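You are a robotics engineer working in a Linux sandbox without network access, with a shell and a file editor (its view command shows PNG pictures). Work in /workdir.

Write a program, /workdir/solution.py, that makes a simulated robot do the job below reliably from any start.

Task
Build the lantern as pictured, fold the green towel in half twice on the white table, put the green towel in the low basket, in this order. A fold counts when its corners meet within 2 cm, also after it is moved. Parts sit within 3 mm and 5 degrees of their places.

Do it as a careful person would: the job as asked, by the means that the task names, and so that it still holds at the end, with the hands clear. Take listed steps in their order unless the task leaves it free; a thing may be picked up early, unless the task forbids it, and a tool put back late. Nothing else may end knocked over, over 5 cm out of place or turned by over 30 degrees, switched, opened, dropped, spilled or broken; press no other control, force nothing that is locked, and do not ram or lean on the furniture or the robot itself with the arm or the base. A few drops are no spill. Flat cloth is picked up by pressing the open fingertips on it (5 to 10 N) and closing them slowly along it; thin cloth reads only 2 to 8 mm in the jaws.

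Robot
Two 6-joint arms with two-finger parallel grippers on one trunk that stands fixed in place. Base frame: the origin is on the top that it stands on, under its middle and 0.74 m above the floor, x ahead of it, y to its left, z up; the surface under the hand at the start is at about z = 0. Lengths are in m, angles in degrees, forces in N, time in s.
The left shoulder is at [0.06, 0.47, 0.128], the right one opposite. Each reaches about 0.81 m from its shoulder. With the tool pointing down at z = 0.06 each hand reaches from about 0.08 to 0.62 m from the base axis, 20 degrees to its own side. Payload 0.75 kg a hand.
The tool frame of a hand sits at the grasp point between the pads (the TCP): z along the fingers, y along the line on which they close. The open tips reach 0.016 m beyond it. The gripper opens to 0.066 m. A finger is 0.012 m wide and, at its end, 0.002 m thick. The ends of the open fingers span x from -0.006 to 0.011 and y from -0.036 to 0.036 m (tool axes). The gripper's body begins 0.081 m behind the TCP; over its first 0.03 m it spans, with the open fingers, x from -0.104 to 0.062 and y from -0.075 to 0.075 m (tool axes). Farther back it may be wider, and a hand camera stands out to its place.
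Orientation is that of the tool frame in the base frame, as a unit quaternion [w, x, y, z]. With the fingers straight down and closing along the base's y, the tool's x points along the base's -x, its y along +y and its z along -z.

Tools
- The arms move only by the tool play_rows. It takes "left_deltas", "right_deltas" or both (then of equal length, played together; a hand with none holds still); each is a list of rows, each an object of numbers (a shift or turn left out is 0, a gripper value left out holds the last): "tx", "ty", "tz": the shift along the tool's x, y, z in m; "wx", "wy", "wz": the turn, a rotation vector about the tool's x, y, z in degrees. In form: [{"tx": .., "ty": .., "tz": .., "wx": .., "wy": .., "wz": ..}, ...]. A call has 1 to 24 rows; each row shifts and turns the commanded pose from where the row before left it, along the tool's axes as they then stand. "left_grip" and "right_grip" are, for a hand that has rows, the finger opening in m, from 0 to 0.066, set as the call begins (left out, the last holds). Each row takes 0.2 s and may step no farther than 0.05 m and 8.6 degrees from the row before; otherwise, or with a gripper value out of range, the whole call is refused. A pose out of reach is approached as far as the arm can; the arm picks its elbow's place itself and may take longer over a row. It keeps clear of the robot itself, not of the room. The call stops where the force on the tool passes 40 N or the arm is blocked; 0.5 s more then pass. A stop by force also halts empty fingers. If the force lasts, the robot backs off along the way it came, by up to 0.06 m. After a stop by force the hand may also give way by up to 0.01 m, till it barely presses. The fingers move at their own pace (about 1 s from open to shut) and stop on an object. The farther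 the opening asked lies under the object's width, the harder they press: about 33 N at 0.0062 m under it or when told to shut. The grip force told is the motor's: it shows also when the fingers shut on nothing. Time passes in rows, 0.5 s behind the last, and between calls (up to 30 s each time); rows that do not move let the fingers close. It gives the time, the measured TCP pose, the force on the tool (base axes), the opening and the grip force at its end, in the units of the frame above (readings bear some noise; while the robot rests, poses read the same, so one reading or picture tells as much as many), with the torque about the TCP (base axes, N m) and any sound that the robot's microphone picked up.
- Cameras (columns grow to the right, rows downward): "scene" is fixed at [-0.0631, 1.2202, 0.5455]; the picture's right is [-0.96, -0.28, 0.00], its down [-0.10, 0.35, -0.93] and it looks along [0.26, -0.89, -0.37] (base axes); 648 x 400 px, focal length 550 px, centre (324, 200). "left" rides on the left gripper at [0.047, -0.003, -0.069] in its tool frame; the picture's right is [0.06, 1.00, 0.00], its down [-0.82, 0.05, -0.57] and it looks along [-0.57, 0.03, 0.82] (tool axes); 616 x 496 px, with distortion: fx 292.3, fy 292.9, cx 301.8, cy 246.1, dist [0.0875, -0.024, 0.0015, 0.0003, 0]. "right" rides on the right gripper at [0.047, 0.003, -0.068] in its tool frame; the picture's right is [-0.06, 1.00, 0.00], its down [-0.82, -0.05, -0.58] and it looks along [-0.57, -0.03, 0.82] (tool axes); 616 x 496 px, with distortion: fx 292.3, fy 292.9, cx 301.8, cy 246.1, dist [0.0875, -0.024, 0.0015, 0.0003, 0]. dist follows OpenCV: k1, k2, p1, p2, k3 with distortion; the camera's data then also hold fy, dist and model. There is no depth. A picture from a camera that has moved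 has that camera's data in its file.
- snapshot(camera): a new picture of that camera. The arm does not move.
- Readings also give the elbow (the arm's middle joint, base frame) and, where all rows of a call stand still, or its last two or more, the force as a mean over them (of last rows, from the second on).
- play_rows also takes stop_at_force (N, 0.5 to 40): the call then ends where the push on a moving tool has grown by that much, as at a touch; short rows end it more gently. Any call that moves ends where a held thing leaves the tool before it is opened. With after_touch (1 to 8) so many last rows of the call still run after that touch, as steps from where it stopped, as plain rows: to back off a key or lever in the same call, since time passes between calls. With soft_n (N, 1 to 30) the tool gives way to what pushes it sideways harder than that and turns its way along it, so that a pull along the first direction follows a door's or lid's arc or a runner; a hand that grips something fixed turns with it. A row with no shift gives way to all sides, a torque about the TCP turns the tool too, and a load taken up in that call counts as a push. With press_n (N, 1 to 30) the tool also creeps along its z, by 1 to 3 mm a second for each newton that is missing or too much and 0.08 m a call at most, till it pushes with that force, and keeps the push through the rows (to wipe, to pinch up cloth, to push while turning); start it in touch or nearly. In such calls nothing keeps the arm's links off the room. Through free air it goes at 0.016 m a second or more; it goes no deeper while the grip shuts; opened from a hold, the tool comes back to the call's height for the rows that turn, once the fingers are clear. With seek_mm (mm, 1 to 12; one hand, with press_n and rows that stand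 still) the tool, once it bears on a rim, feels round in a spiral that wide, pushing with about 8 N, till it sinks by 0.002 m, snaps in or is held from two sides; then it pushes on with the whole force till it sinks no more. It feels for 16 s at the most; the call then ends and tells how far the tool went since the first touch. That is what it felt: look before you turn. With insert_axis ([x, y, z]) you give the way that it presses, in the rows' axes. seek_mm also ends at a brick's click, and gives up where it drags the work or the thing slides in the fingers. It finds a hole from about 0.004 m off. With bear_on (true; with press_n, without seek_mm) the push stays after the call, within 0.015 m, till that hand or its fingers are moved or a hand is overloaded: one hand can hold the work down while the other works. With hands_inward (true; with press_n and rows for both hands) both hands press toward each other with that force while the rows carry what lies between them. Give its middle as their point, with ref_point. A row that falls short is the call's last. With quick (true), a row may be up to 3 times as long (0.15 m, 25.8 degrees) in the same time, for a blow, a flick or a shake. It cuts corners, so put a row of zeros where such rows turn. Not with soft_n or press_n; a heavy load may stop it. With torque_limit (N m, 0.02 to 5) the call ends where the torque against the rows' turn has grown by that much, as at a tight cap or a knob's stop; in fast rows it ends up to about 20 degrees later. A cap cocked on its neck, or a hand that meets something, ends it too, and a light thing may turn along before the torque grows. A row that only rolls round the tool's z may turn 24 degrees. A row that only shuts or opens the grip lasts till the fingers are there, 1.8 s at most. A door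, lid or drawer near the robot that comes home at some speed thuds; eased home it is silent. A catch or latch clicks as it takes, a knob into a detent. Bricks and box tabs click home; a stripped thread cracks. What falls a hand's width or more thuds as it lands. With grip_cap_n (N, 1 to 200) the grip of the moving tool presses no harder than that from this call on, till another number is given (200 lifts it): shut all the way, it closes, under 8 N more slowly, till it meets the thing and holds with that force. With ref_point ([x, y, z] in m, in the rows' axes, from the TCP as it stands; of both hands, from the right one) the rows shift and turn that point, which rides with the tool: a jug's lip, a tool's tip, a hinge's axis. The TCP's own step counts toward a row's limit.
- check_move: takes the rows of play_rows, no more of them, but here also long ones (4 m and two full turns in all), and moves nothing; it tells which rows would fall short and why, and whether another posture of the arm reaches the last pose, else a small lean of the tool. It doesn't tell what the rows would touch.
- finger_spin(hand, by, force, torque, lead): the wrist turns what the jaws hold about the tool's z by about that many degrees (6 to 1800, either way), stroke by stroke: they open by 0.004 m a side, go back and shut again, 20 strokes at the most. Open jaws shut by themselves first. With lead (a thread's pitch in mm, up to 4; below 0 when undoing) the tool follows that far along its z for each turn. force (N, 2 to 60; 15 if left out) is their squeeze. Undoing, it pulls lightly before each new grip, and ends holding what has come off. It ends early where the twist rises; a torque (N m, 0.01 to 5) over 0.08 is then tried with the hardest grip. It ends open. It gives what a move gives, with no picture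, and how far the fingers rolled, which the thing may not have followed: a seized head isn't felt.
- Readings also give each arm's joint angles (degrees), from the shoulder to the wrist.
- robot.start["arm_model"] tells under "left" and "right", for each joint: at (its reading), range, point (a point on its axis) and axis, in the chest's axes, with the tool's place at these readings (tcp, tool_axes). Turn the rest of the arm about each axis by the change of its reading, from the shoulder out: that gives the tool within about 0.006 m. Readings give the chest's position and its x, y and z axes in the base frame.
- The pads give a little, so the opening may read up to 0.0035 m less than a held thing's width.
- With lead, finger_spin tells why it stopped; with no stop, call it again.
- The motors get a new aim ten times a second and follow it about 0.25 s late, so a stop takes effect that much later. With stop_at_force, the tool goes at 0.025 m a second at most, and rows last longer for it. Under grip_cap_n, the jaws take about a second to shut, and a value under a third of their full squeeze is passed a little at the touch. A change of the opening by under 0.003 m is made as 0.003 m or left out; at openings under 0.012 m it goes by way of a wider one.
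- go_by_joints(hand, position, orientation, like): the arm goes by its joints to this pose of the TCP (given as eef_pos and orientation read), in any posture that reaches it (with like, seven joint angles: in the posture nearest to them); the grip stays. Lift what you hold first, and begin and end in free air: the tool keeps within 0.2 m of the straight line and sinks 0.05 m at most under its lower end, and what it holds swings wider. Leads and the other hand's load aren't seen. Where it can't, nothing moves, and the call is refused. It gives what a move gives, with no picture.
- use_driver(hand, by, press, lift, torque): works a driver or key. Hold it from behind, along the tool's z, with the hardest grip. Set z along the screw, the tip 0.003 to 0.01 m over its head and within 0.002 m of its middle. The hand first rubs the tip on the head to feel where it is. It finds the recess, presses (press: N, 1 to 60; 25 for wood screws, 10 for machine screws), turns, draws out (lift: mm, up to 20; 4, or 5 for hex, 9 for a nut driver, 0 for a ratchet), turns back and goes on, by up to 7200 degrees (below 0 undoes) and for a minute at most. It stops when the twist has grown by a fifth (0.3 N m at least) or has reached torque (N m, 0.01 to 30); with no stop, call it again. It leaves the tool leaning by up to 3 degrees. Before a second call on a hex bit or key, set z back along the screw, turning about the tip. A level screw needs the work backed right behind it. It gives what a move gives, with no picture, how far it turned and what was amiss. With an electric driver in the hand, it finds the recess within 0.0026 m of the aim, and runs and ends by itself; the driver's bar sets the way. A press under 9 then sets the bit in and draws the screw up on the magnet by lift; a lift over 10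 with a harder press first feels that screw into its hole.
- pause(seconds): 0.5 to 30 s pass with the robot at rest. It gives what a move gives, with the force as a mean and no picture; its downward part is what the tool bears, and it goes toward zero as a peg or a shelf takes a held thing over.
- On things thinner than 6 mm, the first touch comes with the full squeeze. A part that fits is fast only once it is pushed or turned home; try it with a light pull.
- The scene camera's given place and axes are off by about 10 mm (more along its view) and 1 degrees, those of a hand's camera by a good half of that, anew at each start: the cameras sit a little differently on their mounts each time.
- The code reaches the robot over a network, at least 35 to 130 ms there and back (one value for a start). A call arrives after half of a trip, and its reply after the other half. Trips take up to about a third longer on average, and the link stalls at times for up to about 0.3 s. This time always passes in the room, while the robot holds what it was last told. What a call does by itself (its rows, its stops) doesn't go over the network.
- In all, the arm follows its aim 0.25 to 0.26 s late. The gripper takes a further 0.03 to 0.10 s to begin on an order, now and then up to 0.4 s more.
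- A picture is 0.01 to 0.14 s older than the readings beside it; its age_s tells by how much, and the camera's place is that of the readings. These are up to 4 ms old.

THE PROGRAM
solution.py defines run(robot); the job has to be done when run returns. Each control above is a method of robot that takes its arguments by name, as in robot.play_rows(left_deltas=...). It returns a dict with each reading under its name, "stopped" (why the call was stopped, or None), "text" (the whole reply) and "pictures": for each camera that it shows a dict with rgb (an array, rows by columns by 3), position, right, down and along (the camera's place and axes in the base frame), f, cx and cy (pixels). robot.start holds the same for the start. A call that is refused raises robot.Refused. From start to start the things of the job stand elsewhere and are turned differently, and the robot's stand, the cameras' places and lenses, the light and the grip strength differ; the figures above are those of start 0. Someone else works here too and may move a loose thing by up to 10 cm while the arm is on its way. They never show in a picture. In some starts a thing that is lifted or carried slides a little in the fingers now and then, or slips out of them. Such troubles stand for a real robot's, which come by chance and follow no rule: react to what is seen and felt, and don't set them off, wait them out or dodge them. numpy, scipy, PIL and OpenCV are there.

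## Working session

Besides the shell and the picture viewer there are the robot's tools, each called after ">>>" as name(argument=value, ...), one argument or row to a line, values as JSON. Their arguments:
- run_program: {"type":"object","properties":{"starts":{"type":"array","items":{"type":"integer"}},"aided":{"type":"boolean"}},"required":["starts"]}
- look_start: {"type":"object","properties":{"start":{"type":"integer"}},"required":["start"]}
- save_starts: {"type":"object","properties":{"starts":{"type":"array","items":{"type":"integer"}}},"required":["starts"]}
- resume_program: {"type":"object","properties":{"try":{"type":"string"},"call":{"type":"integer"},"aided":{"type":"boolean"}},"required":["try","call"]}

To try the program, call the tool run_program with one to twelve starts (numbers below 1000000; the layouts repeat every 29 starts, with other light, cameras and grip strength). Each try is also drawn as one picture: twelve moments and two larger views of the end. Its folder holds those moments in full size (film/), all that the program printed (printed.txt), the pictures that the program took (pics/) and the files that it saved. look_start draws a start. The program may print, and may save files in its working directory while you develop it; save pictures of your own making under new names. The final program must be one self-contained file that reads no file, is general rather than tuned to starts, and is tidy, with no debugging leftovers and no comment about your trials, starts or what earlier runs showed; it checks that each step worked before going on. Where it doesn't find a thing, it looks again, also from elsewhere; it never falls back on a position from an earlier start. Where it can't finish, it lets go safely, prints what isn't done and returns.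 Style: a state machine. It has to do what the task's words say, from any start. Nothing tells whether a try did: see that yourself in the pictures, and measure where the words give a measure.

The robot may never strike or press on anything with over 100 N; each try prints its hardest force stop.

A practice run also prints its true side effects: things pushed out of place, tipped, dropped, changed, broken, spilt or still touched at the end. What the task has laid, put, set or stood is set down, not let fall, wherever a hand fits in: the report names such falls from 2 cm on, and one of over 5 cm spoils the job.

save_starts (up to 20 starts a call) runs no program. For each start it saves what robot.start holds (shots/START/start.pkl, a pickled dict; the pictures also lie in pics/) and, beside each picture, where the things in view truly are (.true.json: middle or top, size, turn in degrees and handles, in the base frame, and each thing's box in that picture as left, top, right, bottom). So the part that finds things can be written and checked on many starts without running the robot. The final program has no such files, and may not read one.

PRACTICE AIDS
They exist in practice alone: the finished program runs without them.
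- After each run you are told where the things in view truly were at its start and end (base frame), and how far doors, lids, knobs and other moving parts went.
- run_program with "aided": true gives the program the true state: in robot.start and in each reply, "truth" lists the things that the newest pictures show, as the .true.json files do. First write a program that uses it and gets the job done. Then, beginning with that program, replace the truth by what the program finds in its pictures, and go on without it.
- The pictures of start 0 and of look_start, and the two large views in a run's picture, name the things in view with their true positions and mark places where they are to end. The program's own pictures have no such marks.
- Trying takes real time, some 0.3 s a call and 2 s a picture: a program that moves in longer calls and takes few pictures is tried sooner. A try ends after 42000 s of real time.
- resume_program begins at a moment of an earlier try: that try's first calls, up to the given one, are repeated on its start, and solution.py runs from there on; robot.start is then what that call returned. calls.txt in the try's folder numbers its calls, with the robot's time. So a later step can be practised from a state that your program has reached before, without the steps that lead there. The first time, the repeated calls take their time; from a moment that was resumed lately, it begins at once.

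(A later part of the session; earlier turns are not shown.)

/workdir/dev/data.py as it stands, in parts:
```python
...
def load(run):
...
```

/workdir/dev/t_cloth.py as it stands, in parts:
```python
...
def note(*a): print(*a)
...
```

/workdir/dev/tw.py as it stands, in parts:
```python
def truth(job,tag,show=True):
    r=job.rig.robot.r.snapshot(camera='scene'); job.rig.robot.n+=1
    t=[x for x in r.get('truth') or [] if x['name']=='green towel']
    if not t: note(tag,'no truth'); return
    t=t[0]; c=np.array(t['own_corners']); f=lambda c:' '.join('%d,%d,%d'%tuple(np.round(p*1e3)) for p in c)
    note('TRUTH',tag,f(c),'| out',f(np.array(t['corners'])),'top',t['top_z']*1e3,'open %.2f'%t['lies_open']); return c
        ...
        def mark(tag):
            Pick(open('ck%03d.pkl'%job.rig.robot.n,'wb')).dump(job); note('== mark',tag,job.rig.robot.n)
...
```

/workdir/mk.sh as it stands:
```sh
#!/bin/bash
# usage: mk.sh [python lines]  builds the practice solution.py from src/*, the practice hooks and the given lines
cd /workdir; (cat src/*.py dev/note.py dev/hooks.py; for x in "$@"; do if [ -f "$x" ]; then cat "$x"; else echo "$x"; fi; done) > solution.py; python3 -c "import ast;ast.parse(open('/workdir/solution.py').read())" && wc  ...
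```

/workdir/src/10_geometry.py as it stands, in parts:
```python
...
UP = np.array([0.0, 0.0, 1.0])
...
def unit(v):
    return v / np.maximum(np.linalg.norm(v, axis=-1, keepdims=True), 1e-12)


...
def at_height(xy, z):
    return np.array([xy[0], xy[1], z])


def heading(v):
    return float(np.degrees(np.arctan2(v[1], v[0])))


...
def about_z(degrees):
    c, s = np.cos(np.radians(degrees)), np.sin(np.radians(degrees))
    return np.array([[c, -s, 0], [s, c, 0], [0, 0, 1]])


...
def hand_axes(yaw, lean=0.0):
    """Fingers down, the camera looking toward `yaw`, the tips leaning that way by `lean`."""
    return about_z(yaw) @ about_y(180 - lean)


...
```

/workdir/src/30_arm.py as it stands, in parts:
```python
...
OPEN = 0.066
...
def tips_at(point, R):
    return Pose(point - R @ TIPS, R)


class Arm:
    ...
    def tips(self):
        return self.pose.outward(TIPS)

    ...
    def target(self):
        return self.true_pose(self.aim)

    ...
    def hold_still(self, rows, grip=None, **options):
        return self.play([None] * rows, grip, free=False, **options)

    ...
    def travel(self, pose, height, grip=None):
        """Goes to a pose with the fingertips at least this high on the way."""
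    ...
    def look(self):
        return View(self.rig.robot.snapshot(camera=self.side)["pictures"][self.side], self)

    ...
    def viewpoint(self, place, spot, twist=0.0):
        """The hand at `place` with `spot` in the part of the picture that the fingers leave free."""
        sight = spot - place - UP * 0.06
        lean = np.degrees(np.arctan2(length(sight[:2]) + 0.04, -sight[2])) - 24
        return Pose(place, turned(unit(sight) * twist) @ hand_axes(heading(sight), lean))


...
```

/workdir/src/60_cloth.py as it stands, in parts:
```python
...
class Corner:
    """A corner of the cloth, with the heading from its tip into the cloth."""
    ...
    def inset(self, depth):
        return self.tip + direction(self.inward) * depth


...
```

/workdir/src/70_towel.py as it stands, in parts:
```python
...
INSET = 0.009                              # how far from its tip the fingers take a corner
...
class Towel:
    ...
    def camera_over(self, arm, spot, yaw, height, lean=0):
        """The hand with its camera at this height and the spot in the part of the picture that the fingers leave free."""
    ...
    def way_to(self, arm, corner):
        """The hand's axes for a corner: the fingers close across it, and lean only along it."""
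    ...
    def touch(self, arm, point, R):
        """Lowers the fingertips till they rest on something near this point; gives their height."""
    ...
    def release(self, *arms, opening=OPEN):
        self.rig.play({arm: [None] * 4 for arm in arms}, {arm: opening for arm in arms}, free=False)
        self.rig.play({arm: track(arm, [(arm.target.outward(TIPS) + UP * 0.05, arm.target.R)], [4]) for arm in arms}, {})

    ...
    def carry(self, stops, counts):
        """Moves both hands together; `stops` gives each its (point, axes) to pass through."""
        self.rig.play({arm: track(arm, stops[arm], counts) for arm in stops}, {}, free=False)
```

```bash
cd /workdir; cat src/60_cloth.py src/70_towel.py src/90_job.py
```

```text
# ---------------------------------------------------------------- finding the towel and the basket

LAYER = 0.005                              # what each layer of the towel adds to its height


def level(layers):
    """Height of the uppermost of so many layers."""
    return layers * LAYER - 0.002


def cloth_from_above(view, chart, z):
    """On a chart: how much each place looks like the towel, its brightness, and where the view shows it."""
    light, valid = view.from_above(chart, z)
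    light = light * view.white / view.white[1] / view.arm.tint + 0.002
    green = np.log(light[..., 1] / light[..., 0]) + 0.5 * np.log(light[..., 1] / light[..., 2])
    return np.float32(np.clip((green - 0.15) / 0.25, 0, 1)), np.float32(np.log(light[..., 1] + 0.01)), np.float32(valid)


def slid(image, cells):
    """The image as it is so many cells farther on."""
    return cv2.warpAffine(image, np.float32([[1, 0, -cells[1]], [0, 1, -cells[0]]]), image.shape[::-1])


def line_mean(image, along, start, end):
    """The mean of an image along a line from each of its cells."""
    half = int(max(abs(start), abs(end))) + 1
    kernel = np.zeros((2 * half + 1, 2 * half + 1), np.float32)
    np.add.at(kernel, tuple(np.int32(np.round(half + np.outer(along[:2], np.linspace(start, end, 200))))), 1 / 200)
    return cv2.filter2D(image, -1, kernel, borderType=cv2.BORDER_CONSTANT)


class Corner:
    """A corner of the cloth, with the heading from its tip into the cloth."""

    def __init__(self, tip, inward, score=0.0):
        self.tip, self.inward, self.score = np.array(tip, float), inward, score

    def inset(self, depth):
        return self.tip + direction(self.inward) * depth


def find_corner(view, guess, slack, uppermost=True, side_length=0.06):
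    """The corner near a guess: that of the uppermost layer, whose edges cast thin shadows, or that of the outline."""
    step = MM if slack < 0.05 else 2 * MM
    chart = Chart(guess.tip - slack - side_length - 0.02, guess.tip + slack + side_length + 0.02, step)
    green, bright, valid = cloth_from_above(view, chart, guess.tip[2])
    scores, headings = [], []
    for side in (1, -1):
        angles, rays = guess.inward + side * 45 + np.arange(-24, 25, 3), []
        for angle in angles:
            along, out = direction(angle), direction(angle + side * 90) * MM / step
            greens, brights = (line_mean(image, along, -0.004 / step, 0.004 / step) for image in (green, bright))
            inside, outside = slid(greens, -2.5 * out), slid(greens, 2.5 * out)
            edge = inside - outside
            if uppermost:
                shadow = slid(brights, 2 * out)
                depth = np.minimum(slid(brights, -2 * out), slid(brights, 11 * out) + 0.02) - shadow
                edge = 0.6 * edge + inside * outside * depth / (np.abs(depth) + 0.08)
            shown = np.float32(slid(valid, -6 * out) + slid(valid, 11 * out) > 1.99)
            total, count = (line_mean(np.float32(image), along, 0.003 / step, side_length / step) for image in (edge * shown, shown))
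            rays.append(total / (count + 0.15) * 1.15 - 0.003 * abs(angle - angles.mean()))
        scores.append(np.max(rays, axis=0))
        headings.append(angles[np.argmax(rays, axis=0)])
    away = np.linalg.norm(chart.points(guess.tip[2]) - guess.tip, axis=2) / slack
    merit = np.where((away < 1) & (valid > 0), scores[0] + scores[1] + 0.5 * np.minimum(*scores) - 0.15 * away, -1)
    cell = np.unravel_index(merit.argmax(), merit.shape)
    score = min(scores[0][cell], scores[1][cell])
    note("corner", chart.place(cell) / MM, headings[0][cell], headings[1][cell], "%.2f %.2f" % (scores[0][cell], scores[1][cell]))
    if merit[cell] < 0 or score < 0.38:
        return None
    return Corner(at_height(chart.place(cell), guess.tip[2]), (headings[0][cell] + headings[1][cell]) / 2, score)


class Spread:
    """The towel's outline in some views, and the four-sided figure that it fills or would fill if it lay open."""

    def __init__(self, views, z=level(1)):
        self.chart = chart = Chart((0.0, -0.62), (0.72, 0.62), 0.002)
        seen, green = np.zeros((2, *chart.shape))
        for view in views:
            cloth, _, valid = cloth_from_above(view, chart, z)
            weight = valid * (view.camera.p[2] / np.sum((chart.points() - view.camera.p) ** 2, axis=2)) ** 2
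            seen, green = seen + weight, green + weight * cloth
        mask = cv2.morphologyEx(np.uint8(green > 0.5 * seen), cv2.MORPH_OPEN, disc(2))
        count, labels, stats, _ = cv2.connectedComponentsWithStats(mask)
        areas = stats[1:, cv2.CC_STAT_AREA] * chart.step ** 2
        if count < 2 or areas.max() < 0.01:
            raise Trouble("the towel is not in sight")
        self.mask, self.area = np.uint8(labels == areas.argmax() + 1), areas.max()
        cells = max(cv2.findContours(self.mask, cv2.RETR_EXTERNAL, cv2.CHAIN_APPROX_NONE)[0], key=len)[:, 0, ::-1]
        self.rim = chart.place(cells)
        self.unseen = self.rim[cv2.erode(np.uint8(seen > 0), disc(3))[tuple(cells.T)] == 0]
        self.corners = self.four_sides(z)
        for corner in self.corners:
            outermost = self.rim[(self.rim @ direction(corner.inward)[:2]).argmin()]
            if self.flap(corner) is None and length(outermost - corner.tip[:2]) < 0.035:
                corner.tip = at_height(outermost, z) - direction(corner.inward) * 0.003

    def four_sides(self, z):
        """The corners in turn: near right, far right, far left, near left."""
        tangents = np.roll(self.rim, -6, 0) - np.roll(self.rim, 6, 0)
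        facing = np.degrees(np.arctan2(tangents[:, 1], tangents[:, 0])) - 90
        turn = max(range(-44, 46), key=lambda t: np.exp(-(((facing - t + 45) % 90 - 45) / 8) ** 2).sum() * (1 - abs(t) / 200))
        sides = []
        for nominal in turn + np.array([180, 270, 0, 90]):
            lines = []
            for angle in nominal + np.arange(-18, 19):
                normal = direction(angle)[:2]
                offsets = self.rim[np.abs(wrapped(facing - angle)) < 25] @ normal
                support = (np.abs(offsets - offsets[:, None]) < 0.003).sum(1)
                lines += [(support.max(), angle, offsets[support == support.max()].mean())] if len(offsets) else []
            if not lines:
                raise Trouble("the towel's outline has no four sides")
            sides.append(max(lines)[1:])
        return [Corner(at_height(np.linalg.solve([direction(a)[:2], direction(b)[:2]], [s, t]), z), a + wrapped(b - a) / 2 + 180)
                for (a, s), (b, t) in zip(sides, sides[1:] + sides[:1])]

    def flap(self, corner):
        """Where a corner should lie that has been turned over onto the towel; None if it lies out flat."""
        nearest = self.rim[np.linalg.norm(self.rim - corner.tip[:2], axis=1).argmin()]
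        if length(nearest - corner.tip[:2]) < 0.025:
            return None
        crease = self.rim[np.linalg.norm(self.rim - nearest, axis=1) < 0.7 * length(nearest - corner.tip[:2])]
        normal = at_height(np.linalg.svd(crease - crease.mean(0), full_matrices=False)[2][1], 0)
        depth = (at_height(crease.mean(0), 0) - corner.tip) @ normal
        tip = corner.tip + normal * 2 * depth
        return Corner(at_height(tip, level(2)), 2 * heading(normal) + 180 - corner.inward)


# ---------------------------------------------------------------- handling the towel

INSET = 0.009                              # how far from its tip the fingers take a corner
HELD = 0.013                               # how far the tip then stands out from between them


def within_reach(arm, tips, R):
    """The hand with its fingertips at a point, leaning away from the shoulder as far as that takes."""
    for lean in range(0, 61):
        pose = tips_at(tips, turned(direction(arm.bearing(tips) - 90) * lean) @ R)
        joints = arm.joints_for(pose)
        if joints is not None and joints[2] > 36:
            return pose
    raise Trouble(f"the {arm.side} hand cannot reach {tips.round(3)}")


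def track(arm, stops, counts):
    """Rows that take the fingertips through these (point, axes) in so many rows each."""
    last, path = Pose(arm.target.outward(TIPS), arm.target.R), []
    for (point, R), count in zip(stops, counts):
        goal = Pose(point, within_reach(arm, point, R).R)
        between = [last.toward(goal, (i + 1) / count) for i in range(count)]
        path += [arm.needs(within_reach(arm, pose.p, pose.R)) for pose in between]
        last = goal
    return path


class Towel:
    def __init__(self, rig, lantern):
        self.rig, self.lantern = rig, lantern
        self.spots = [np.array([0.35, 0.1, 0.0]), np.array([0.35, -0.2, 0.0])]

    def other(self, arm):
        return self.rig.right if arm is self.rig.left else self.rig.left

    def nearer_arm(self, point):
        return self.rig.left if point[1] > 0 else self.rig.right

    def room(self, arm, pose):
        """How far the hand in this pose stays from the other hand, the lantern, the trunk and the back of the table."""
        points, others = pose.outward(hand_hull(OPEN)), self.other(arm).target.outward(hand_hull(0.0))
        posts = np.array([(*self.lantern[:2], FOOT.radius, SEAT[CROWN] + CROWN.height), (0, 0, 0.05, 0.5)])
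        return min(np.linalg.norm(points[:, None] - others, axis=2).min() - 0.025, clearance(points, posts),
                   (0.545 + 0.3 * points[:, 2] - points[:, 0]).min())

    def safe_height(self, arm, goal):
        """How high the fingertips go on their way: over the lantern and the basket, or just over the towel."""
        return 0.07 if length((arm.tips - goal)[:2]) < 0.1 else 0.15

    def park(self, arm):
        bearing = -35 if arm is self.rig.left else 35
        pose = Pose(at_height(arm.shoulder + direction(bearing) * 0.2, 0.22), hand_axes(bearing))
        if length(arm.target.p - pose.p) > 0.02:
            arm.travel(pose, 0.15, OPEN)

    def camera_over(self, arm, spot, yaw, height, lean=0):
        """The hand with its camera at this height and the spot in the part of the picture that the fingers leave free."""
        for lean in range(lean, 50, 2):
            R = hand_axes(yaw, lean)
            eye = at_height(spot, height) - direction(yaw) * height * np.tan(np.radians(lean + 14))
            pose = Pose(eye - R @ arm.mount.p, R)
            if arm.reaches(pose) and arm.needs(pose)[2] > 34:
                return pose
        raise Trouble(f"the {arm.side} hand cannot look at {spot.round(3)}")

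    def look_at(self, spot):
        arm = self.nearer_arm(spot)
        self.park(self.other(arm))
        arm.travel(self.camera_over(arm, spot, arm.bearing(spot), 0.32), 0.15, OPEN)
        return arm.look()

    def look_over(self):
        """Looks till the towel's whole outline has been seen."""
        views = [self.look_at(spot) for spot in self.spots]
        for attempt in range(7):
            spread = Spread(views)
            if len(spread.unseen) < 8:
                note("spread", spread.area * 1e4, *[c.tip[:2] / MM for c in spread.corners])
                return spread
            crowd = (np.linalg.norm(spread.unseen[:, None] - spread.unseen, axis=2) < 0.1).sum(1)
            views.append(self.look_at(at_height(spread.unseen[crowd.argmax()], 0)))
        raise Trouble("the towel's outline is partly hidden")

    def way_to(self, arm, corner):
        """The hand's axes for a corner: the fingers close across it, and lean only along it."""
        ways = []
        for half_turn in (0, 180):
            for skew in range(-15, 16, 5):
                for lean in range(-21, 46, 3):
                    poses = [tips_at(corner.inset(INSET) + UP * z, hand_axes(corner.inward + half_turn + skew, lean)) for z in (0, 0.05)]
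                    joints = [arm.joints_for(pose, margin=5) for pose in poses]
                    if all(q is not None and q[2] > 36 for q in joints):
                        room = min(self.room(arm, poses[0]), self.room(arm, poses[1]), 0.02)
                        awkward = abs(lean) * (2 if lean < 0 else 1) + 1.5 * abs(skew) + half_turn / 10 + abs(joints[0][5]) / 10
                        ways += [(awkward - 2 * room / MM, poses[0].R, room, half_turn, skew, lean)] if room > 0 else []
        if not ways:
            raise Trouble("a corner of the towel is out of reach")
        note("way", arm.side, *min(ways, key=lambda way: way[0])[2:])
        return min(ways, key=lambda way: way[0])[1]

    def touch(self, arm, point, R):
        """Lowers the fingertips till they rest on something near this point; gives their height."""
        arm.move(tips_at(point + UP * 0.02, R), step=0.012)
        for depth in np.arange(0.0, 0.016, 0.003):
            arm.move(tips_at(point - UP * depth, R), step=0.004, free=False)
            if arm.tips[2] > point[2] - depth + 0.0015:
                return arm.tips[2]
        raise Trouble("the fingers find no hold on the table")

    def drag(self, grip, across, shift, layers):
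        """Slides the towel by pressing the open fingertips on it, side by side along the heading `across`."""
        arm = self.nearer_arm(grip + shift / 2)
        self.park(self.other(arm))
        yaw = min((across + 90, across - 90), key=lambda angle: abs(wrapped(angle - arm.bearing(grip))))
        for lean in range(0, 46, 2):
            R = hand_axes(yaw, lean)
            if all(arm.reaches(pose) and arm.needs(pose)[2] > 36 for pose in
                   (tips_at(grip + way + UP * z, R) for way in (0, shift) for z in (0.0, 0.06))):
                break
        arm.travel(tips_at(at_height(grip, 0.05), R), 0.15, OPEN)
        height = self.touch(arm, at_height(grip, layers * LAYER), R) - 0.003
        arm.move(tips_at(at_height(grip, height), R), tips_at(at_height(grip + shift, height), R), step=0.008, free=False)
        note("dragged", arm.side, lean, (arm.tips - grip - shift) / MM, arm.force)
        arm.move(arm.target.shifted(UP * 0.05), step=0.01)

    def take(self, arm, corner, layers=1, slack=0.04, inset=INSET, opening=OPEN, uppermost=True):
        """Takes the uppermost layers of a corner between the fingers; gives the corner as it lay."""
        for attempt in range(2):
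            R = self.way_to(arm, corner)
            hover = tips_at(corner.inset(inset) + UP * 0.05, R)
            arm.travel(hover, self.safe_height(arm, hover.p), opening)
            guess, corner = corner, find_corner(arm.look(), corner, slack, uppermost)
            if corner is None:
                raise Trouble("a corner of the towel is not where it was")
            if length(corner.tip - guess.tip) < 0.025 and abs(corner.inward - guess.inward) < 15:
                break
        place, under = corner.inset(inset), corner.tip[2] + 0.002 - layers * LAYER
        touch, force = self.touch(arm, at_height(place, under), R), arm.force[2]
        pressed = arm.target.outward(TIPS)[2]
        for height in max(touch + 0.0015, under + 0.002) - np.array([0, 0.0015, 0.003]) if under > 0.002 else pressed - np.array([0, 0.002, 0.004]):
            arm.move(tips_at(at_height(place, height), R), step=0.002, free=False)
            shut = arm.tips
            arm.hold_still(6, grip=0)
            note("take", arm.side, "touch", touch / MM, force, "shut", (shut - at_height(place, 0)) / MM, "w", arm.opening / MM, "lean", 180 - Pose(R=R).tilt())
            if arm.opening > 0.001:
                return corner
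            arm.play(arm.line(tips_at(at_height(place, touch + 0.012), R)) + [None] * 3, opening, free=False)
        raise Trouble("the fingers have missed the towel")

    def release(self, *arms, opening=OPEN):
        self.rig.play({arm: [None] * 4 for arm in arms}, {arm: opening for arm in arms}, free=False)
        self.rig.play({arm: track(arm, [(arm.target.outward(TIPS) + UP * 0.05, arm.target.R)], [4]) for arm in arms}, {})

    def inspect(self, arm, corner, slack):
        """Looks at a corner of the fold from outside: the uppermost layer's corner, and that of the outline."""
        pose = self.camera_over(arm, corner.tip, corner.inward, 0.15, lean=14)
        arm.travel(pose, self.safe_height(arm, pose.p), OPEN)
        view = arm.look()
        lowest = Corner(at_height(corner.tip, level(1)), corner.inward)
        return find_corner(view, corner, slack), find_corner(view, lowest, slack, uppermost=False)

    def carry(self, stops, counts):
        """Moves both hands together; `stops` gives each its (point, axes) to pass through."""
        self.rig.play({arm: track(arm, stops[arm], counts) for arm in stops}, {}, free=False)


# ---------------------------------------------------------------- the job

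class Job:
    """The state machine. Each state does one step and names the next; trouble leads to its fallback state."""

    FALLBACK = {"survey": "survey", "place_foot": "put_back", "pick_part": "put_back", "fit_part": "put_back",
                "check_part": "put_back", "put_back": "put_back"}
    PATIENCE = 10                          # setbacks allowed for one part or one fold

    def __init__(self, robot):
        self.rig = Rig(robot)
        self.lantern = Lantern(self.rig)
        self.state, self.setbacks = "survey", 0
        self.parts = list(PARTS)           # still to be put in place
        self.carried = False               # whether the part in turn has been over the lantern

    def step(self):
        try:
            self.state = getattr(self, self.state)()
        except (Trouble, self.rig.robot.Refused) as trouble:
            print(f"{self.state}: {trouble}")
            self.setbacks += 4 if self.state == "survey" else 1
            self.state = self.FALLBACK[self.state] if self.setbacks <= self.PATIENCE else None

    def park(self, arm, bearing, reach=0.24):
        arm.travel(Pose(at_height(arm.shoulder + direction(bearing) * reach, 0.24), hand_axes(bearing)), 0.2, OPEN)

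    def survey(self):
        self.park(self.rig.right, 40)
        self.lantern.survey()
        self.park(self.rig.left, 0)
        self.lantern.calibrate_other_arm(self.rig.right)
        self.park(self.rig.right, 40)
        return "place_foot"

    def next_part(self):
        self.parts.pop(0)
        self.setbacks, self.carried = 0, False
        return "pick_part" if self.parts else None

    def place_foot(self):
        site = self.lantern.site()
        if length((site - self.lantern.places[FOOT])[:2]) > 0.01:
            self.lantern.pick(FOOT)
            self.lantern.set_down(FOOT, site)
            if not self.lantern.find_foot(self.rig.left.look(), 0.006):
                raise Trouble("the foot does not stand where it was set down")
        return self.next_part()

    def pick_part(self):
        self.lantern.pick(self.parts[0])
        return "fit_part"

    def fit_part(self):
        self.carried = True
        self.lantern.fit(self.parts[0])
        return "check_part"

    def check_part(self):
        self.carried = False
        if not self.lantern.is_seated(self.parts[0]):
            raise Trouble(f"the {self.parts[0].name} does not sit in its place")
        self.lantern.accept(self.parts[0])
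        return self.next_part()

    def put_back(self):
        fallen = self.carried and not self.lantern.is_holding()
        self.lantern.put_back(self.parts[0])
        self.carried = fallen
        if self.lantern.foot_lost:
            self.lantern.look_for(FOOT)
        if self.parts[0] is FOOT:
            return "place_foot"
        return "check_part" if fallen else "pick_part"


def run(robot):
    job = Job(robot)
    while job.state:
        job.step()
```

```bash
cd /workdir; cat dev/tw.py dev/relay.py dev/e9.py
```

```text
def truth(job,tag,show=True):
    r=job.rig.robot.r.snapshot(camera='scene'); job.rig.robot.n+=1
    t=[x for x in r.get('truth') or [] if x['name']=='green towel']
    if not t: note(tag,'no truth'); return
    t=t[0]; c=np.array(t['own_corners']); f=lambda c:' '.join('%d,%d,%d'%tuple(np.round(p*1e3)) for p in c)
    note('TRUTH',tag,f(c),'| out',f(np.array(t['corners'])),'top',t['top_z']*1e3,'open %.2f'%t['lies_open']); return c
def tints(job,run):
    import glob
    fs=sorted(glob.glob('/workdir/runs/%s*/v0*.pkl'%run))[:30]; ds=[pickle.load(open(f,'rb')) for f in fs]
    for a in (job.rig.left,job.rig.right):
        vs=[View(d['pic'],a) for d in [d for d in ds if d['side']==a.side][:10]]; a.tint=np.median([v.white/v.white[1] for v in vs],axis=0)
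def experiment(f):
    def patch(job):
        if not hasattr(job,'towel'):
            tints(job,RESUME[0]); job.towel=Towel(job.rig,job.lantern.places[FOOT]); note('lantern',job.towel.lantern*1e3)
        def mark(tag):
            Pick(open('ck%03d.pkl'%job.rig.robot.n,'wb')).dump(job); note('== mark',tag,job.rig.robot.n)
        try: f(job,job.towel,job.rig.left,job.rig.right,mark)
        except Trouble as e: note('TROUBLE',e)
        job.state=None
    return patch
def relay(job,T,L,R,tops,bottoms,bias,spread=0.0,apex=0.19,end=(0.0,0.02)):
    for a in (L,R): tops[a]=T.take(a,tops[a])
    truth(job,'taken')
    v=unit(at_height(bottoms[L].tip-bottoms[R].tip,0)); u=np.cross(UP,v); out={L:v,R:-v}
    Rs={a:a.target.R for a in (L,R)}
    T.carry({a:[(tops[a].inset(HELD)-u*0.02+UP*0.05,Rs[a])] for a in (L,R)},[4])
    for a in (L,R):
        b=find_corner(a.look(),bottoms[a],0.025,uppermost=False); bottoms[a]=b or bottoms[a]
    v=unit(at_height(bottoms[L].tip-bottoms[R].tip,0)); u=np.cross(UP,v); out={L:v,R:-v}
    Rs={a:about_z(wrapped(heading(-u-out[a])-tops[a].inward))@Rs[a] for a in (L,R)}
    g={a:at_height(bottoms[a].tip,0)-(u+out[a])*HELD/2**.5 for a in (L,R)}
    T.carry({a:[(g[a]-u*(apex-bias+0.02)+UP*apex+out[a]*spread,Rs[a])] for a in (L,R)},[9]); truth(job,'apex'); note(L.tips*1e3,R.tips*1e3,L.force,R.force)
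    T.carry({a:[(g[a]-u*(apex-bias)+UP*apex+out[a]*spread,Rs[a]),(g[a]-u*(0.04-min(bias,0.02))+UP*0.04+out[a]*spread,Rs[a]),(g[a]-u*end[0]+UP*end[1]+out[a]*spread,Rs[a])] for a in (L,R)},[2,10,4]); truth(job,'down'); note((L.tips-g[L])*1e3,(R.tips-g[R])*1e3,L.force,R.force,L.opening*1e3,R.opening*1e3)
    T.release(L,R,opening=0.04); truth(job,'released')
    for a in (L,R):
        t=find_corner(a.look(),Corner(at_height(bottoms[a].tip,level(2)),bottoms[a].inward),0.04)
        note('err',a.side,t and (t.tip-bottoms[a].tip)*1e3); tops[a]=t or Corner(at_height(bottoms[a].tip,level(2)),bottoms[a].inward)
def fold2(job,T,L,R,got,goals,spin,pitch,bias=0.01,apex=0.125,end=(0.0,0.035),held=0.013):
    v=unit(at_height(goals[L].tip-goals[R].tip,0)); u=np.cross(UP,v); out={L:v,R:-v}
    Rs={a:a.target.R for a in (L,R)}
    g={a:at_height(goals[a].tip,0)-(u+out[a])*held/2**.5 for a in (L,R)}
    def ax(a,share): return turned(v*(-pitch)*share)@about_z(spin*share*(1 if a is L else -1))@Rs[a]
    T.carry({a:[(g[a]-u*(apex-bias+0.025)+UP*apex,ax(a,0.6))] for a in (L,R)},[9]); truth(job,'apex')
    T.carry({a:[(g[a]-u*(apex-bias)+UP*apex,ax(a,0.7)),(g[a]-u*(0.055-bias)+UP*0.055,ax(a,1)),(g[a]-u*end[0]+UP*end[1],ax(a,1))] for a in (L,R)},[2,6,4]); truth(job,'down'); note((L.tips-g[L])*1e3,(R.tips-g[R])*1e3,L.force,R.force,L.opening*1e3,R.opening*1e3)
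    L.look(); R.look()
    T.release(L,R,opening=0.05); truth(job,'released')
def sideviews(job,T,L,R,goals):
    T.park(R); L.travel(T.camera_over(L,goals[L].tip+[0.03,-0.02,0],-70,0.13,20),0.15,OPEN); L.look(); T.park(L)
    R.travel(T.camera_over(R,goals[R].tip+[0.03,0.02,0],70,0.13,20),0.15,OPEN); R.look(); T.look_at(np.array([0.27,-0.01,0]))
def hangfold(job,T,L,R,got,top=0.33,x0=0.17,touch=0.275,trail=0.05,half=0.15,look=True):
    span=length((got[L].inset(HELD)-got[R].inset(HELD))[:2]); y=(got[L].tip[1]+got[R].tip[1])/2
    Rs={a:about_z(wrapped((-45 if a is L else 45)-got[a].inward))@a.target.R for a in (L,R)}
    def st(*pts): return {a:[(np.array([x,y+(span/2 if a is L else -span/2),z]),Rs[a]) for x,z in pts] for a in (L,R)}
    T.carry(st((x0+0.02,0.1),(x0,top),(x0,top)),[5,10,3]); truth(job,'hanging')
    T.carry(st((x0+trail,touch),(x0+trail+0.05,touch-0.03)),[5,4]); truth(job,'trailing')
    xa=x0+trail+0.05+(touch-0.03-half)
    T.carry(st((xa,half)),[7]); truth(job,'apex'); 
    vs={a:a.look() for a in (L,R)}
    T.carry(st((xa-half+0.07,0.08)),[6]); truth(job,'mid')
    vs={a:a.look() for a in (L,R)}
    return Rs,vs
def rolled(a,L,d,t,l0,l1,az0,az1=0,roll0=0):
    sg=1 if a is L else -1
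    return hand_axes(az0+wrapped(-sg*90-sg*d*az1-az0)*t,l0+(l1-l0)*t)@about_z(roll0-sg*d*180*t)
def rollfold(job,T,L,R,goals,ways,l1=52,bias=0.01,apex=0.125,end=(0.0,0.038),held=(0.009,0.014),look=True):
    v=unit(at_height(goals[L].tip-goals[R].tip,0)); u=np.cross(v,UP); out={L:v,R:-v}
    g={a:at_height(goals[a].tip,0)-u*held[0]-out[a]*held[1] for a in (L,R)}
    def ax(a,t): return rolled(a,L,1,t,ways[a][1],l1,ways[a][0])
    s0={a:at_height(a.tips,0) for a in (L,R)}; ap={a:g[a]-u*(apex-bias+0.02) for a in (L,R)}
    T.carry({a:[((s0[a]+ap[a])/2+UP*apex*0.6,ax(a,0.25)),(ap[a]+UP*apex,ax(a,0.5))] for a in (L,R)},[7,7]); truth(job,'apex')
    T.carry({a:[(g[a]-u*(apex-bias)+UP*apex,ax(a,0.6)),(g[a]-u*(0.055-bias)+UP*0.055,ax(a,0.9)),(g[a]-u*end[0]+UP*end[1],ax(a,1))] for a in (L,R)},[3,8,4]); truth(job,'down'); note((L.tips-g[L])*1e3,(R.tips-g[R])*1e3,L.force,R.force,L.opening*1e3,R.opening*1e3)
    L.look(); R.look()
    T.rig.play({a:[None]*4 for a in (L,R)},{a:0.04 for a in (L,R)},free=False)
    T.carry({a:[(a.target.outward(TIPS)+UP*0.04+out[a]*0.03,a.target.R)] for a in (L,R)},[4]); truth(job,'released')
def relay2(job,T,L,R,tops,bottoms,stops,spread=0.003,take=True,spin=0,mark=None):
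    if take:
        for a in (L,R): tops[a]=T.take(a,tops[a])
        truth(job,'taken')
        v=unit(at_height(bottoms[L].tip-bottoms[R].tip,0)); u=np.cross(UP,v)
        T.carry({a:[(tops[a].inset(HELD)-u*0.02+UP*0.05,a.target.R)] for a in (L,R)},[4])
        for a in (L,R):
            b=find_corner(a.look(),bottoms[a],0.025,uppermost=False); bottoms[a]=b or bottoms[a]
        if mark: mark('lifted')
    Rs={a:a.target.R for a in (L,R)}
    v=unit(at_height(bottoms[L].tip-bottoms[R].tip,0)); u=np.cross(UP,v); out={L:v,R:-v}
    Rs={a:about_z(wrapped(heading(-u-out[a])-tops[a].inward)+spin*(-1 if a is L else 1))@Rs[a] for a in (L,R)}
    g={a:at_height(bottoms[a].tip,0)-(u+out[a])*HELD/2**.5 for a in (L,R)}
    for part in stops:
        T.carry({a:[(g[a]-u*s+UP*z+out[a]*spread,Rs[a]) for s,z,n in part] for a in (L,R)},[n for s,z,n in part]); truth(job,'at')
        note(*[(a.tips-g[a])@np.c_[v,u,UP]*1e3 for a in (L,R)],L.opening*1e3,R.opening*1e3)
    T.release(L,R,opening=0.04); truth(job,'released')
    for a in (L,R):
        t=find_corner(a.look(),Corner(at_height(bottoms[a].tip,level(2)),bottoms[a].inward),0.04)
        note('err',a.side,t and (t.tip-bottoms[a].tip)*1e3); tops[a]=t or Corner(at_height(bottoms[a].tip,level(2)),bottoms[a].inward)
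def direct(job,T,L,R,got,bottoms,spin=0,bl=0.008,br=-0.029,lat=(0.006,0.006),endr=(0.075,0.045),l1=0):
    v=unit(at_height(bottoms[L].tip-bottoms[R].tip,0)); u=np.cross(UP,v); out={L:v,R:-v}
    g={L:at_height(bottoms[L].tip,0)-u*0.009-v*lat[0],R:at_height(bottoms[R].tip,0)+v*lat[1]}
    RL=hand_axes(heading(-u-v)); RR=hand_axes(got[R].inward-spin,l1)
    P=lambda a,s,z:g[a]-u*s+UP*z
    def go(l,r,n,tag):
        T.carry({L:[(P(L,*x),RL) for x in l],R:[(P(R,*x),RR) for x in r]},n); truth(job,tag); note(*[(a.tips-g[a])@np.c_[v,u,UP]*1e3 for a in (L,R)],L.opening*1e3,R.opening*1e3)
    go([(0.215-bl,0.215)],[(0.215-br,0.215)],[14],'apex')
    go([(0.06-bl,0.06),(0.004,0.028)],[(0.06-br,0.06),endr],[10,4],'down')
    L.look(); R.look()
    T.release(L,R,opening=0.04); truth(job,'released')
def take_near(job,T,L,R,c,inl=0.013,inr=0.016):
    ways={}
    def way(a,c):
        sg=1 if a is L else -1; az=c.inward
        for l in range(42,-1,-2):
            if all(a.joints_for(tips_at(c.inset(0.01)+UP*z+np.array([x,0,0]),rolled(a,L,1,t,l,52,az)),4) is not None for x,z,t in ((0,0,0),(0,0.05,0),(0.03,0.035,0.12),(0.06,0.075,0.25),(0.09,0.1,0.37))): break
        ways[a]=(az,l); note('way',az,l); return hand_axes(az,l)
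    T.way_to=way
    try:
        got={L:T.take(L,Corner(at_height(c[3].tip,level(2)),c[3].inward),2,0.02,inl)}
        got[R]=T.take(R,Corner(at_height(c[0].tip,level(2)),c[0].inward),2,0.03,inr,uppermost=False)
    finally: del T.way_to
    job.got=got; job.ways=ways; job.goals={L:c[2],R:c[1]}; truth(job,'taken')
def views2(job,T,L,R):
    g=job.goals
    T.park(R); L.travel(T.camera_over(L,g[L].tip-[0.05,0.02,0],-90,0.13,20),0.15,OPEN); L.look(); T.park(L)
    R.travel(T.camera_over(R,g[R].tip+[-0.06,0.02,0],80,0.13,26),0.15,OPEN); R.look(); T.look_at((g[L].tip+g[R].tip)/2-[0.07,0,0])
def carry_in(job,T,L,R,k,mid,D=0.255):
    R0=R.target.R; inward=k.inward
    u=direction(-33); corner=mid+np.array([-0.113,0.075,0]); RB=hand_axes(147,0)
    T.carry({R:[(k.inset(0.06)+UP*0.10,R0),(k.inset(0.13)+UP*0.38,hand_axes(inward+180))]},[6,10]); truth(job,'hanging'); note(R.opening*1e3); 
    L.travel(L.viewpoint(np.array([0.3,0.25,0.25]),R.tips-UP*0.15),0.15,OPEN); L.look()
    T.carry({R:[(corner+u*(D-0.01)+UP*0.38,RB)]*2},[20,3]); truth(job,'over'); R.look()
    T.carry({R:[(corner+u*(D-0.01)+UP*D,RB),(corner+u*0.13+UP*0.14,RB)]},[6,8]); truth(job,'half'); R.look()
    T.carry({R:[(corner+u*0.035+UP*0.05,RB),(corner+u*0.02+UP*0.025,RB)]},[8,3]); truth(job,'down'); note(R.opening*1e3,R.force)
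    T.release(R,opening=0.04); truth(job,'released'); R.look()
    R.travel(T.camera_over(R,mid,0,0.3),0.15,OPEN); R.look()
def pinch(job,T,a,k,inset,press=10,opening=OPEN):
    Rk=T.way_to(a,Corner(k.inset(inset-INSET),k.inward)); p=k.inset(inset)
    a.travel(tips_at(at_height(p,0.06),Rk),0.1,opening)
    h=T.touch(a,at_height(p,0.016),Rk); note('touch',h*1e3,a.force)
    a.hold_still(6,press_n=press); note('pressed',a.tips[2]*1e3,a.force)
    a.hold_still(10,grip=0,press_n=press); note('shut',a.tips[2]*1e3,a.force,a.opening*1e3)
def carry_in(job,T,L,R,k,mid,inset,D=0.265):
    R0=R.target.R; inward=k.inward; D=D-inset
    u=direction(-30); corner=mid+np.array([-0.113,0.070,0])+u*inset; RB=hand_axes(150,0)
    T.carry({R:[(k.inset(inset+0.05)+UP*0.10,R0),(k.inset(0.16)+UP*(D+0.10),hand_axes(inward+180))]},[6,10]); truth(job,'hanging'); note(R.opening*1e3); 
    L.travel(L.viewpoint(np.array([0.25,0.17,0.22]),R.tips-UP*0.12),0.15,OPEN); L.look()
    T.carry({R:[(corner+u*(D-0.01)+UP*(D+0.10),RB)]*2},[20,3]); truth(job,'over'); R.look()
    T.carry({R:[(corner+u*(D-0.01)+UP*D,RB),(corner+u*0.11+UP*0.125,RB)]},[6,8]); truth(job,'half'); R.look()
    T.carry({R:[(corner+u*0.02+UP*0.045,RB),(corner+UP*0.025,RB)]},[8,3]); truth(job,'down'); note(R.opening*1e3,R.force)
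    T.release(R,opening=0.055); truth(job,'released'); R.look()
    R.travel(T.camera_over(R,mid,0,0.3),0.15,OPEN); R.look()
RESUME=('051_start107',256)
@experiment
def PATCH(job,T,L,R,mark):
    T.park(L); T.drag(np.array([0.435,0.03,0]),7,np.array([-0.05,-0.2,0]),5); truth(job,'dragged')
    T.spots=[np.array([0.38,-0.1,0])]; c=job.c=T.look_over().corners; mark('dragged')
    k=Corner(at_height(c[2].tip,0),c[2].inward)
    pinch(job,T,R,k,0.055); truth(job,'taken'); R.look(); mark('taken')
    carry_in(job,T,L,R,k,np.array([0.403,-0.461,0.0]),0.05)
```

```bash
cd /workdir; cat dev/hooks.py dev/note.py dev/n.sh dev/all.sh dev/v.py; tail -30 runs/053_start107/printed.txt | cut -c1-260; python3 - <<'E'
import json,glob
f=sorted(glob.glob('/workdir/shots/0/**/*scene*.true.json',recursive=True))[0]
d=json.load(open(f))
th=d if isinstance(d,list) else d.get('things',d)
for t in th:
    if 'towel' in t['name'] or 'basket' in t['name']: print(t)
E
```

```text
import io
class Counted:
    def __init__(s,r,n): s.r=r; s.n=n; s.start=r.start; s.Refused=r.Refused
    def __getattr__(s,k):
        f=getattr(s.r,k)
        def g(**kw):
            s.n+=1; out=f(**kw)
            if out.get('stopped'): note('STOPPED',s.n,out['stopped'])
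            return out
        return g
class Pick(pickle.Pickler):
    def persistent_id(s,o):
        if isinstance(o,Counted): return ('robot',)
        if isinstance(o,Shape): return ('shape',o.name)
        if isinstance(o,View): return ('none',)
        if isinstance(o,type) and globals().get(o.__name__) is o: return ('class',o.__name__)
class Unpick(pickle.Unpickler):
    def persistent_load(s,p):
        return {'robot':lambda:s.robot,'shape':lambda:globals()[p[1].upper()],'none':lambda:None,'class':lambda:globals()[p[1]]}[p[0]]()
RESUME=None; UNTIL=None; PATCH=lambda job:None
def run(robot):
    if RESUME:
        import glob
        u=Unpick(open(glob.glob('/workdir/runs/%s*/ck%03d.pkl'%RESUME)[0],'rb')); u.robot=robot=Counted(robot,RESUME[1]); job=u.load()
    else:
        robot=Counted(robot,0); job=Job(robot)
    PATCH(job); t0=time.time()
    while job.state and job.state!=UNTIL:
        Pick(open('ck%03d.pkl'%robot.n,'wb')).dump(job); note('==',job.state,'call',robot.n,'real',int(time.time()-t0))
        job.step()
    Pick(open('ck%03d.pkl'%robot.n,'wb')).dump(job); note('== end',job.state,'call',robot.n,'real',int(time.time()-t0))

import time, pickle, os
np.set_printoptions(precision=1,suppress=True,linewidth=200)
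START=int(os.getcwd().split('start')[-1]) if 'start' in os.getcwd() else -1
LOG=[]
def note(*a):
    print(*['[%.2f %.2f]'%(x.match,x.extent) if isinstance(x,Sighting) else '%.1f'%x if isinstance(x,float) else x for x in a],file=open('notes.txt','a'))
_look=Arm.look
def look(self):
    r=self.rig.robot.snapshot(camera=self.side); p=r['pictures'][self.side]
    LOG.append(dict(side=self.side,pic=p,joints=self.joints,opening=self.opening,errors=self.errors.copy(),mount=(self.mount.p,self.mount.R),truth=r.get('truth')))
    pickle.dump(LOG[-1],open('v%03d.pkl'%(len(LOG)-1),'wb')); note('#',len(LOG)-1)
    return View(p,self)
Arm.look=look
#!/bin/bash
cat /workdir/runs/$1*/notes.txt | awk '/^#/{printf "#%s ",$2;next}{print}' | sed 's/  */ /g; s/\[ /[/g; s/ \]/]/g' | cut -c1-170
#!/bin/bash
# notes and all views of a run
cd /workdir; dev/n.sh $1; n=$(ls runs/$1*/v[0-9]*.pkl | wc -l); python3 dev/v.py $1 ${2:-4} ${3:-0.6} $(seq ${4:-0} $((n-1))); date
import sys; sys.path.insert(0,'/workdir/dev')
from lib import *
def loadv(run,i,rig=None):
    run=glob.glob(f'/workdir/runs/{run}*')[0]; d=pickle.load(open(f'{run}/v{i:03d}.pkl','rb'))
    rig=rig or Rig(FakeRobot(int(run.split('start')[1]))); a=getattr(rig,d['side'])
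    a.errors=d['errors']; a.mount=Pose(*d['mount']); a.joints=d['joints']; a.opening=d['opening']
    v=View(d['pic'],a); v.truth=d.get('truth'); return v
def whole(v,label='',k=0.75):
    im=cv2.resize(cv2.rotate(rgb8(v),cv2.ROTATE_180),None,fx=k,fy=k,interpolation=cv2.INTER_AREA); cv2.putText(im,str(label),(4,16),0,0.55,(0,255,255),1); return im
if __name__=='__main__':
    tiles([whole(loadv(sys.argv[1],int(i)),i,float(sys.argv[3])) for i in sys.argv[4:]],int(sys.argv[2]))
{'name': 'green towel', 'centre': [0.397, -0.118, 0.004], 'corners': [[0.367, 0.076, 0.003], [0.274, -0.356, 0.003], [0.449, -0.33, 0.013], [0.504, 0.128, 0.003]], 'top_z': 0.018, 'own_corners': [[0.274, -0.356, 0.003], [0.409, -0.228, 0.008], [0.504, 0.128, 0.003], [0.426, -0.059, 0.008]], 'lies_open': 0.81, 'box': [232, 163, 364, 225]}
{'name': 'low basket', 'top': [0.383, -0.454, 0.004], 'size': [0.182, 0.362], 'yaw': -89.0}
```

```bash
cd /workdir; dev/n.sh 053 | head -12; cat > dev/carry.py <<'E'
def straddle(job,T,a,k,inset,below=0.002,opening=OPEN):
    Rk=T.way_to(a,Corner(k.inset(inset-INSET),k.inward)); p=k.inset(inset)
    a.travel(tips_at(at_height(p,0.05),Rk),0.1,opening); a.look()
    h=T.touch(a,at_height(p,0.0),Rk); note('touch',h*1e3,a.force,(a.tips-at_height(p,0))*1e3)
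    a.look()
    a.hold_still(7,grip=0); note('shut',a.tips[2]*1e3,a.force,a.opening*1e3); return Rk
def watch(job,L,R,drop=0.12,place=(0.25,0.12,0.2)):
    L.travel(L.viewpoint(np.array(place),R.tips-UP*drop),0.15,OPEN); L.look()
def lay(job,T,L,R,c,i,inset,mid,turn,D=0.27,bias=0.01,endz=0.025):
    k=c[i]; centre=np.mean([x.tip for x in c],0); R0=R.target.R
    yaw=heading((c[1].tip-c[0].tip)+(c[2].tip-c[3].tip)); turn=turn-yaw
    grip=at_height(k.inset(inset),0); G=at_height(mid,0)+about_z(turn)@(grip-at_height(centre,0))
    u=unit(at_height(mid,0)-G); u0=unit(at_height(centre,0)-grip); D-=inset
    RB=about_z(turn)@hand_axes(heading(R0[:,0])+180)
    note('G',G*1e3,heading(u),heading(RB[:,0])+180)
    T.carry({R:[(grip+u0*0.05+UP*0.10,R0),(grip+u0*0.16+UP*(D+0.11),hand_axes(heading(R0[:,0])+180))]},[6,10]); truth(job,'hanging'); note(R.opening*1e3)
    watch(job,L,R)
    T.carry({R:[(G+u*(D-bias)+UP*(D+0.11),RB)]*2},[20,3]); truth(job,'over'); R.look()
    T.carry({R:[(G+u*(D-bias)+UP*D,RB),(G+u*(0.12-bias)+UP*0.125,RB)]},[6,8]); truth(job,'half'); R.look()
    T.carry({R:[(G+u*0.02+UP*0.045,RB),(G+UP*endz,RB)]},[8,3]); truth(job,'down'); note(R.opening*1e3,R.force)
    T.release(R,opening=0.055); truth(job,'released')
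    R.travel(T.camera_over(R,mid,0,0.3),0.15,OPEN); R.look()
E
cat > dev/e10.py <<'E'
RESUME=('053_start107',272)
@experiment
def PATCH(job,T,L,R,mark):
    c=job.c; t=truth(job,'start'); note(*[x.tip*1e3 for x in c],*[x.inward for x in c])
    c[2]=Corner(at_height(t.mean(0)+[0.009,-0.005,0],0),c[2].inward)
    straddle(job,T,R,c[2],0.022); truth(job,'taken'); R.look(); mark('taken')
    lay(job,T,L,R,c,2,0.022,np.array([0.403,-0.461,0.0]),90)
E
./mk.sh dev/tw.py dev/carry.py dev/e10.py
```

```text
dragged right 20 [-1.5 2.6 18.6] [6.2 4.5 -0.9]
TRUTH dragged 441,7,11 429,20,8 437,17,3 421,11,25 | out 292,14,13 317,-209,10 460,-208,4 437,17,3 top 39.0 open 0.28
#0 #1 spread 370.8 [324. -216.2] [468.2 -214.1] [454.2 8.] [300. 30.2]
== mark dragged 272
way right 0.0 180 0 0
touch 17.7 [-0.1 1.5 2.8]
pressed 9.8 [2.3 2.4 12.4]
shut 9.7 [-3.5 -5.3 10.5] 9.2
TRUTH taken 440,1,32 428,25,12 435,25,10 422,3,29 | out 324,17,8 331,-202,13 472,-179,5 435,25,10 top 40.0 open 0.24
#2 == mark taken 279
TRUTH hanging 360,-63,338 382,-91,108 365,-81,95 340,-72,345 | out 228,-137,23 325,-203,159 382,-91,108 258,-65,70 top 350.0 open 0.12
8.6
1687 solution.py
```

>>> resume_program(
  try="053_start107",
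  call=272,
  aided=true,
)

```text
start 107: the program ran to its end; ended at 483 s after 29 calls; force stops 0; side effects: none; picture: runs/054_start107/film.png
truly, at the start (base frame, m): lantern foot middle [0.299, 0.406, 0.015], turned 133.0 degrees; lantern cup middle [0.338, 0.16, 0.007], turned 165.0 degrees; lantern tealight middle [0.367, 0.3, 0.009], turned 78.0 degrees; lantern glass middle [0.567, 0.192, 0.035], turned 173.0 degrees; lantern band middle [0.455, 0.354, 0.008], turned 94.0 degrees; lantern crown middle [0.441, 0.171, 0.013], turned -93.0 degrees; green towel middle [0.384, -0.1, 0.004], its own corners [[0.233, -0.323, 0.003], [0.384, -0.21, 0.008], [0.521, 0.132, 0.003], [0.42, -0.044, 0.008]], 82% lying open; white table top [0.35, -0.1, 0.0], turned -90.0 degrees; low basket top [0.397, -0.458, 0.004], turned -91.0 degrees; leaflet middle [0.645, -0.099, 0.133], turned -88.0 degrees; laundry powder box middle [0.7, 0.25, 0.118], turned -90.0 degrees; low basket middle [0.397, -0.458, 0.034], turned -91.0 degrees
truly, at the end (base frame, m): lantern foot middle [0.3, 0.405, 0.015], turned 133.0 degrees; lantern glass middle [0.3, 0.405, 0.059], turned -157.0 degrees; lantern band middle [0.3, 0.404, 0.032], turned 98.0 degrees; lantern crown middle [0.299, 0.405, 0.1], turned -61.0 degrees; green towel middle [0.459, -0.439, 0.028], its own corners [[0.286, -0.397, 0.015], [0.281, -0.403, 0.007], [0.55, -0.303, 0.015], [0.55, -0.421, 0.084]], 34% lying open; white table top [0.35, -0.1, 0.0], turned -90.0 degrees; low basket top [0.397, -0.458, 0.004], turned -91.0 degrees; low basket middle [0.397, -0.458, 0.034], turned -91.0 degrees; parts bin middle [0.395, -0.66, 0.063], turned -90.0 degrees; lid middle [0.7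, -0.45, 0.249], turned -90.0 degrees; fabric softener middle [0.7, -0.45, 0.132], turned -90.0 degrees; parts bin middle [0.65, -0.66, 0.063], turned -90.0 degrees
```

```bash
cd /workdir; dev/all.sh 054 4 0.6
```

```text
TRUTH start 441,7,11 429,20,8 437,17,3 421,11,25 | out 292,14,13 317,-209,10 460,-208,4 437,17,3 top 39.0 open 0.28
[324. -216.2 3.] [468.2 -214.1 3.] [454.2 8. 3.] [300. 30.2 3.] 407.0 496.0 221.5 312.5
way right 0.0 180 0 6
#0 touch 7.0 [-0.7 0.3 9.] [1.4 2.2 7.]
#1 shut 6.8 [4.6 2.4 9.9] 6.9
TRUTH taken 445,9,18 439,10,24 424,30,3 428,1,26 | out 298,19,9 333,-201,11 475,-181,4 424,30,3 top 39.0 open 0.25
#2 == mark taken 281
G [308.4 -426.1 0.] -20.3 135.4
TRUTH hanging 368,-136,369 363,-136,376 312,-97,3 355,-43,13 | out 280,-92,3 279,-195,135 374,-189,25 355,-43,13 top 377.0 open 0.11
6.3
#3 TRUTH over 511,-485,358 510,-493,365 553,-292,9 568,-327,83 | out 454,-329,72 489,-582,320 573,-525,310 562,-299,23 top 374.0 open 0.20
#4 TRUTH half 391,-437,132 392,-444,137 549,-300,11 563,-410,92 | out 366,-508,67 557,-533,22 560,-307,24 549,-300,11 top 142.0 open 0.26
#5 TRUTH down 288,-401,33 289,-408,39 550,-303,15 549,-420,85 | out 288,-401,33 304,-530,21 575,-413,70 550,-303,15 top 85.0 open 0.32
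5.0 [4.1 0. -1.1]
TRUTH released 286,-397,15 281,-403,7 550,-303,15 550,-421,84 | out 281,-403,7 306,-539,19 575,-413,70 550,-303,15 top 84.0 open 0.34
#6 == end None call 301 real 0
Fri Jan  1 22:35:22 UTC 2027
```

View /workdir/out/m.png

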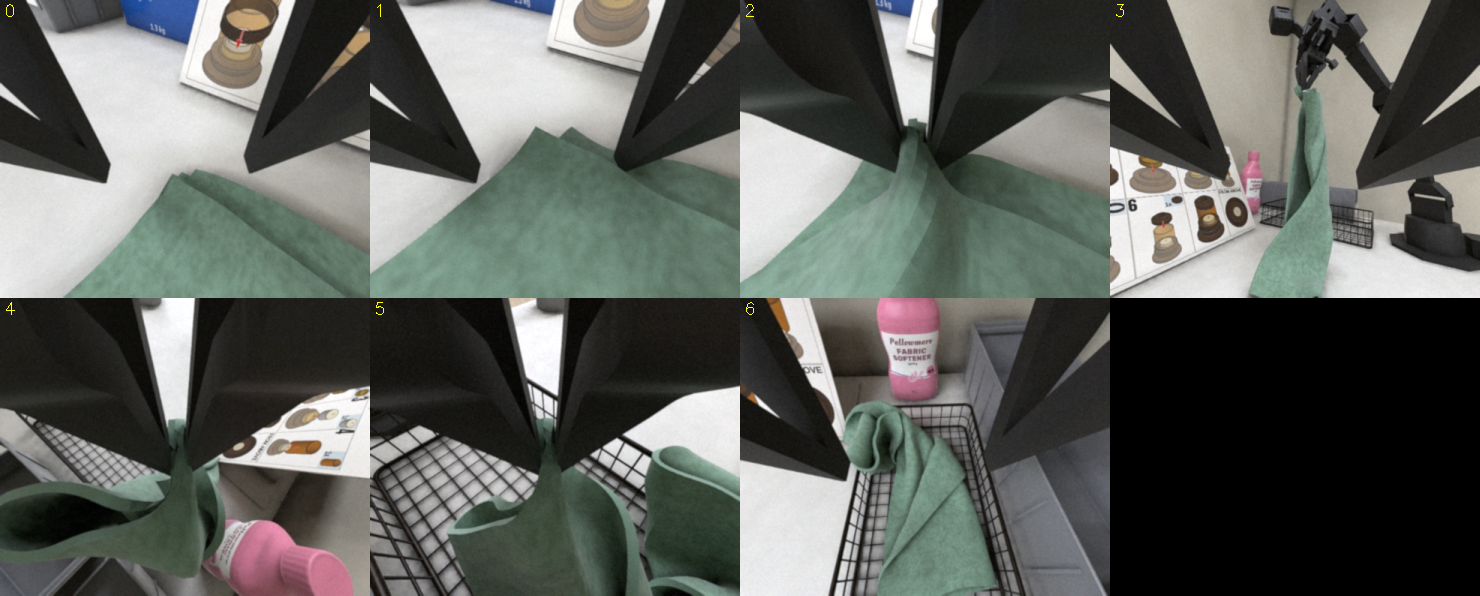

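```bash
cd /workdir; cat > dev/e10.py <<'E'
RESUME=('053_start107',272)
@experiment
def PATCH(job,T,L,R,mark):
    c=job.c; t=truth(job,'start')
    c[0]=Corner(np.array([0.326,-0.214,0]),47)
    straddle(job,T,R,c[0],0.02); truth(job,'taken'); R.look(); mark('taken')
    lay(job,T,L,R,c,0,0.02,np.array([0.403,-0.461,0.0]),-90)
E
./mk.sh dev/tw.py dev/carry.py dev/e10.py
```

```text
1687 solution.py
```

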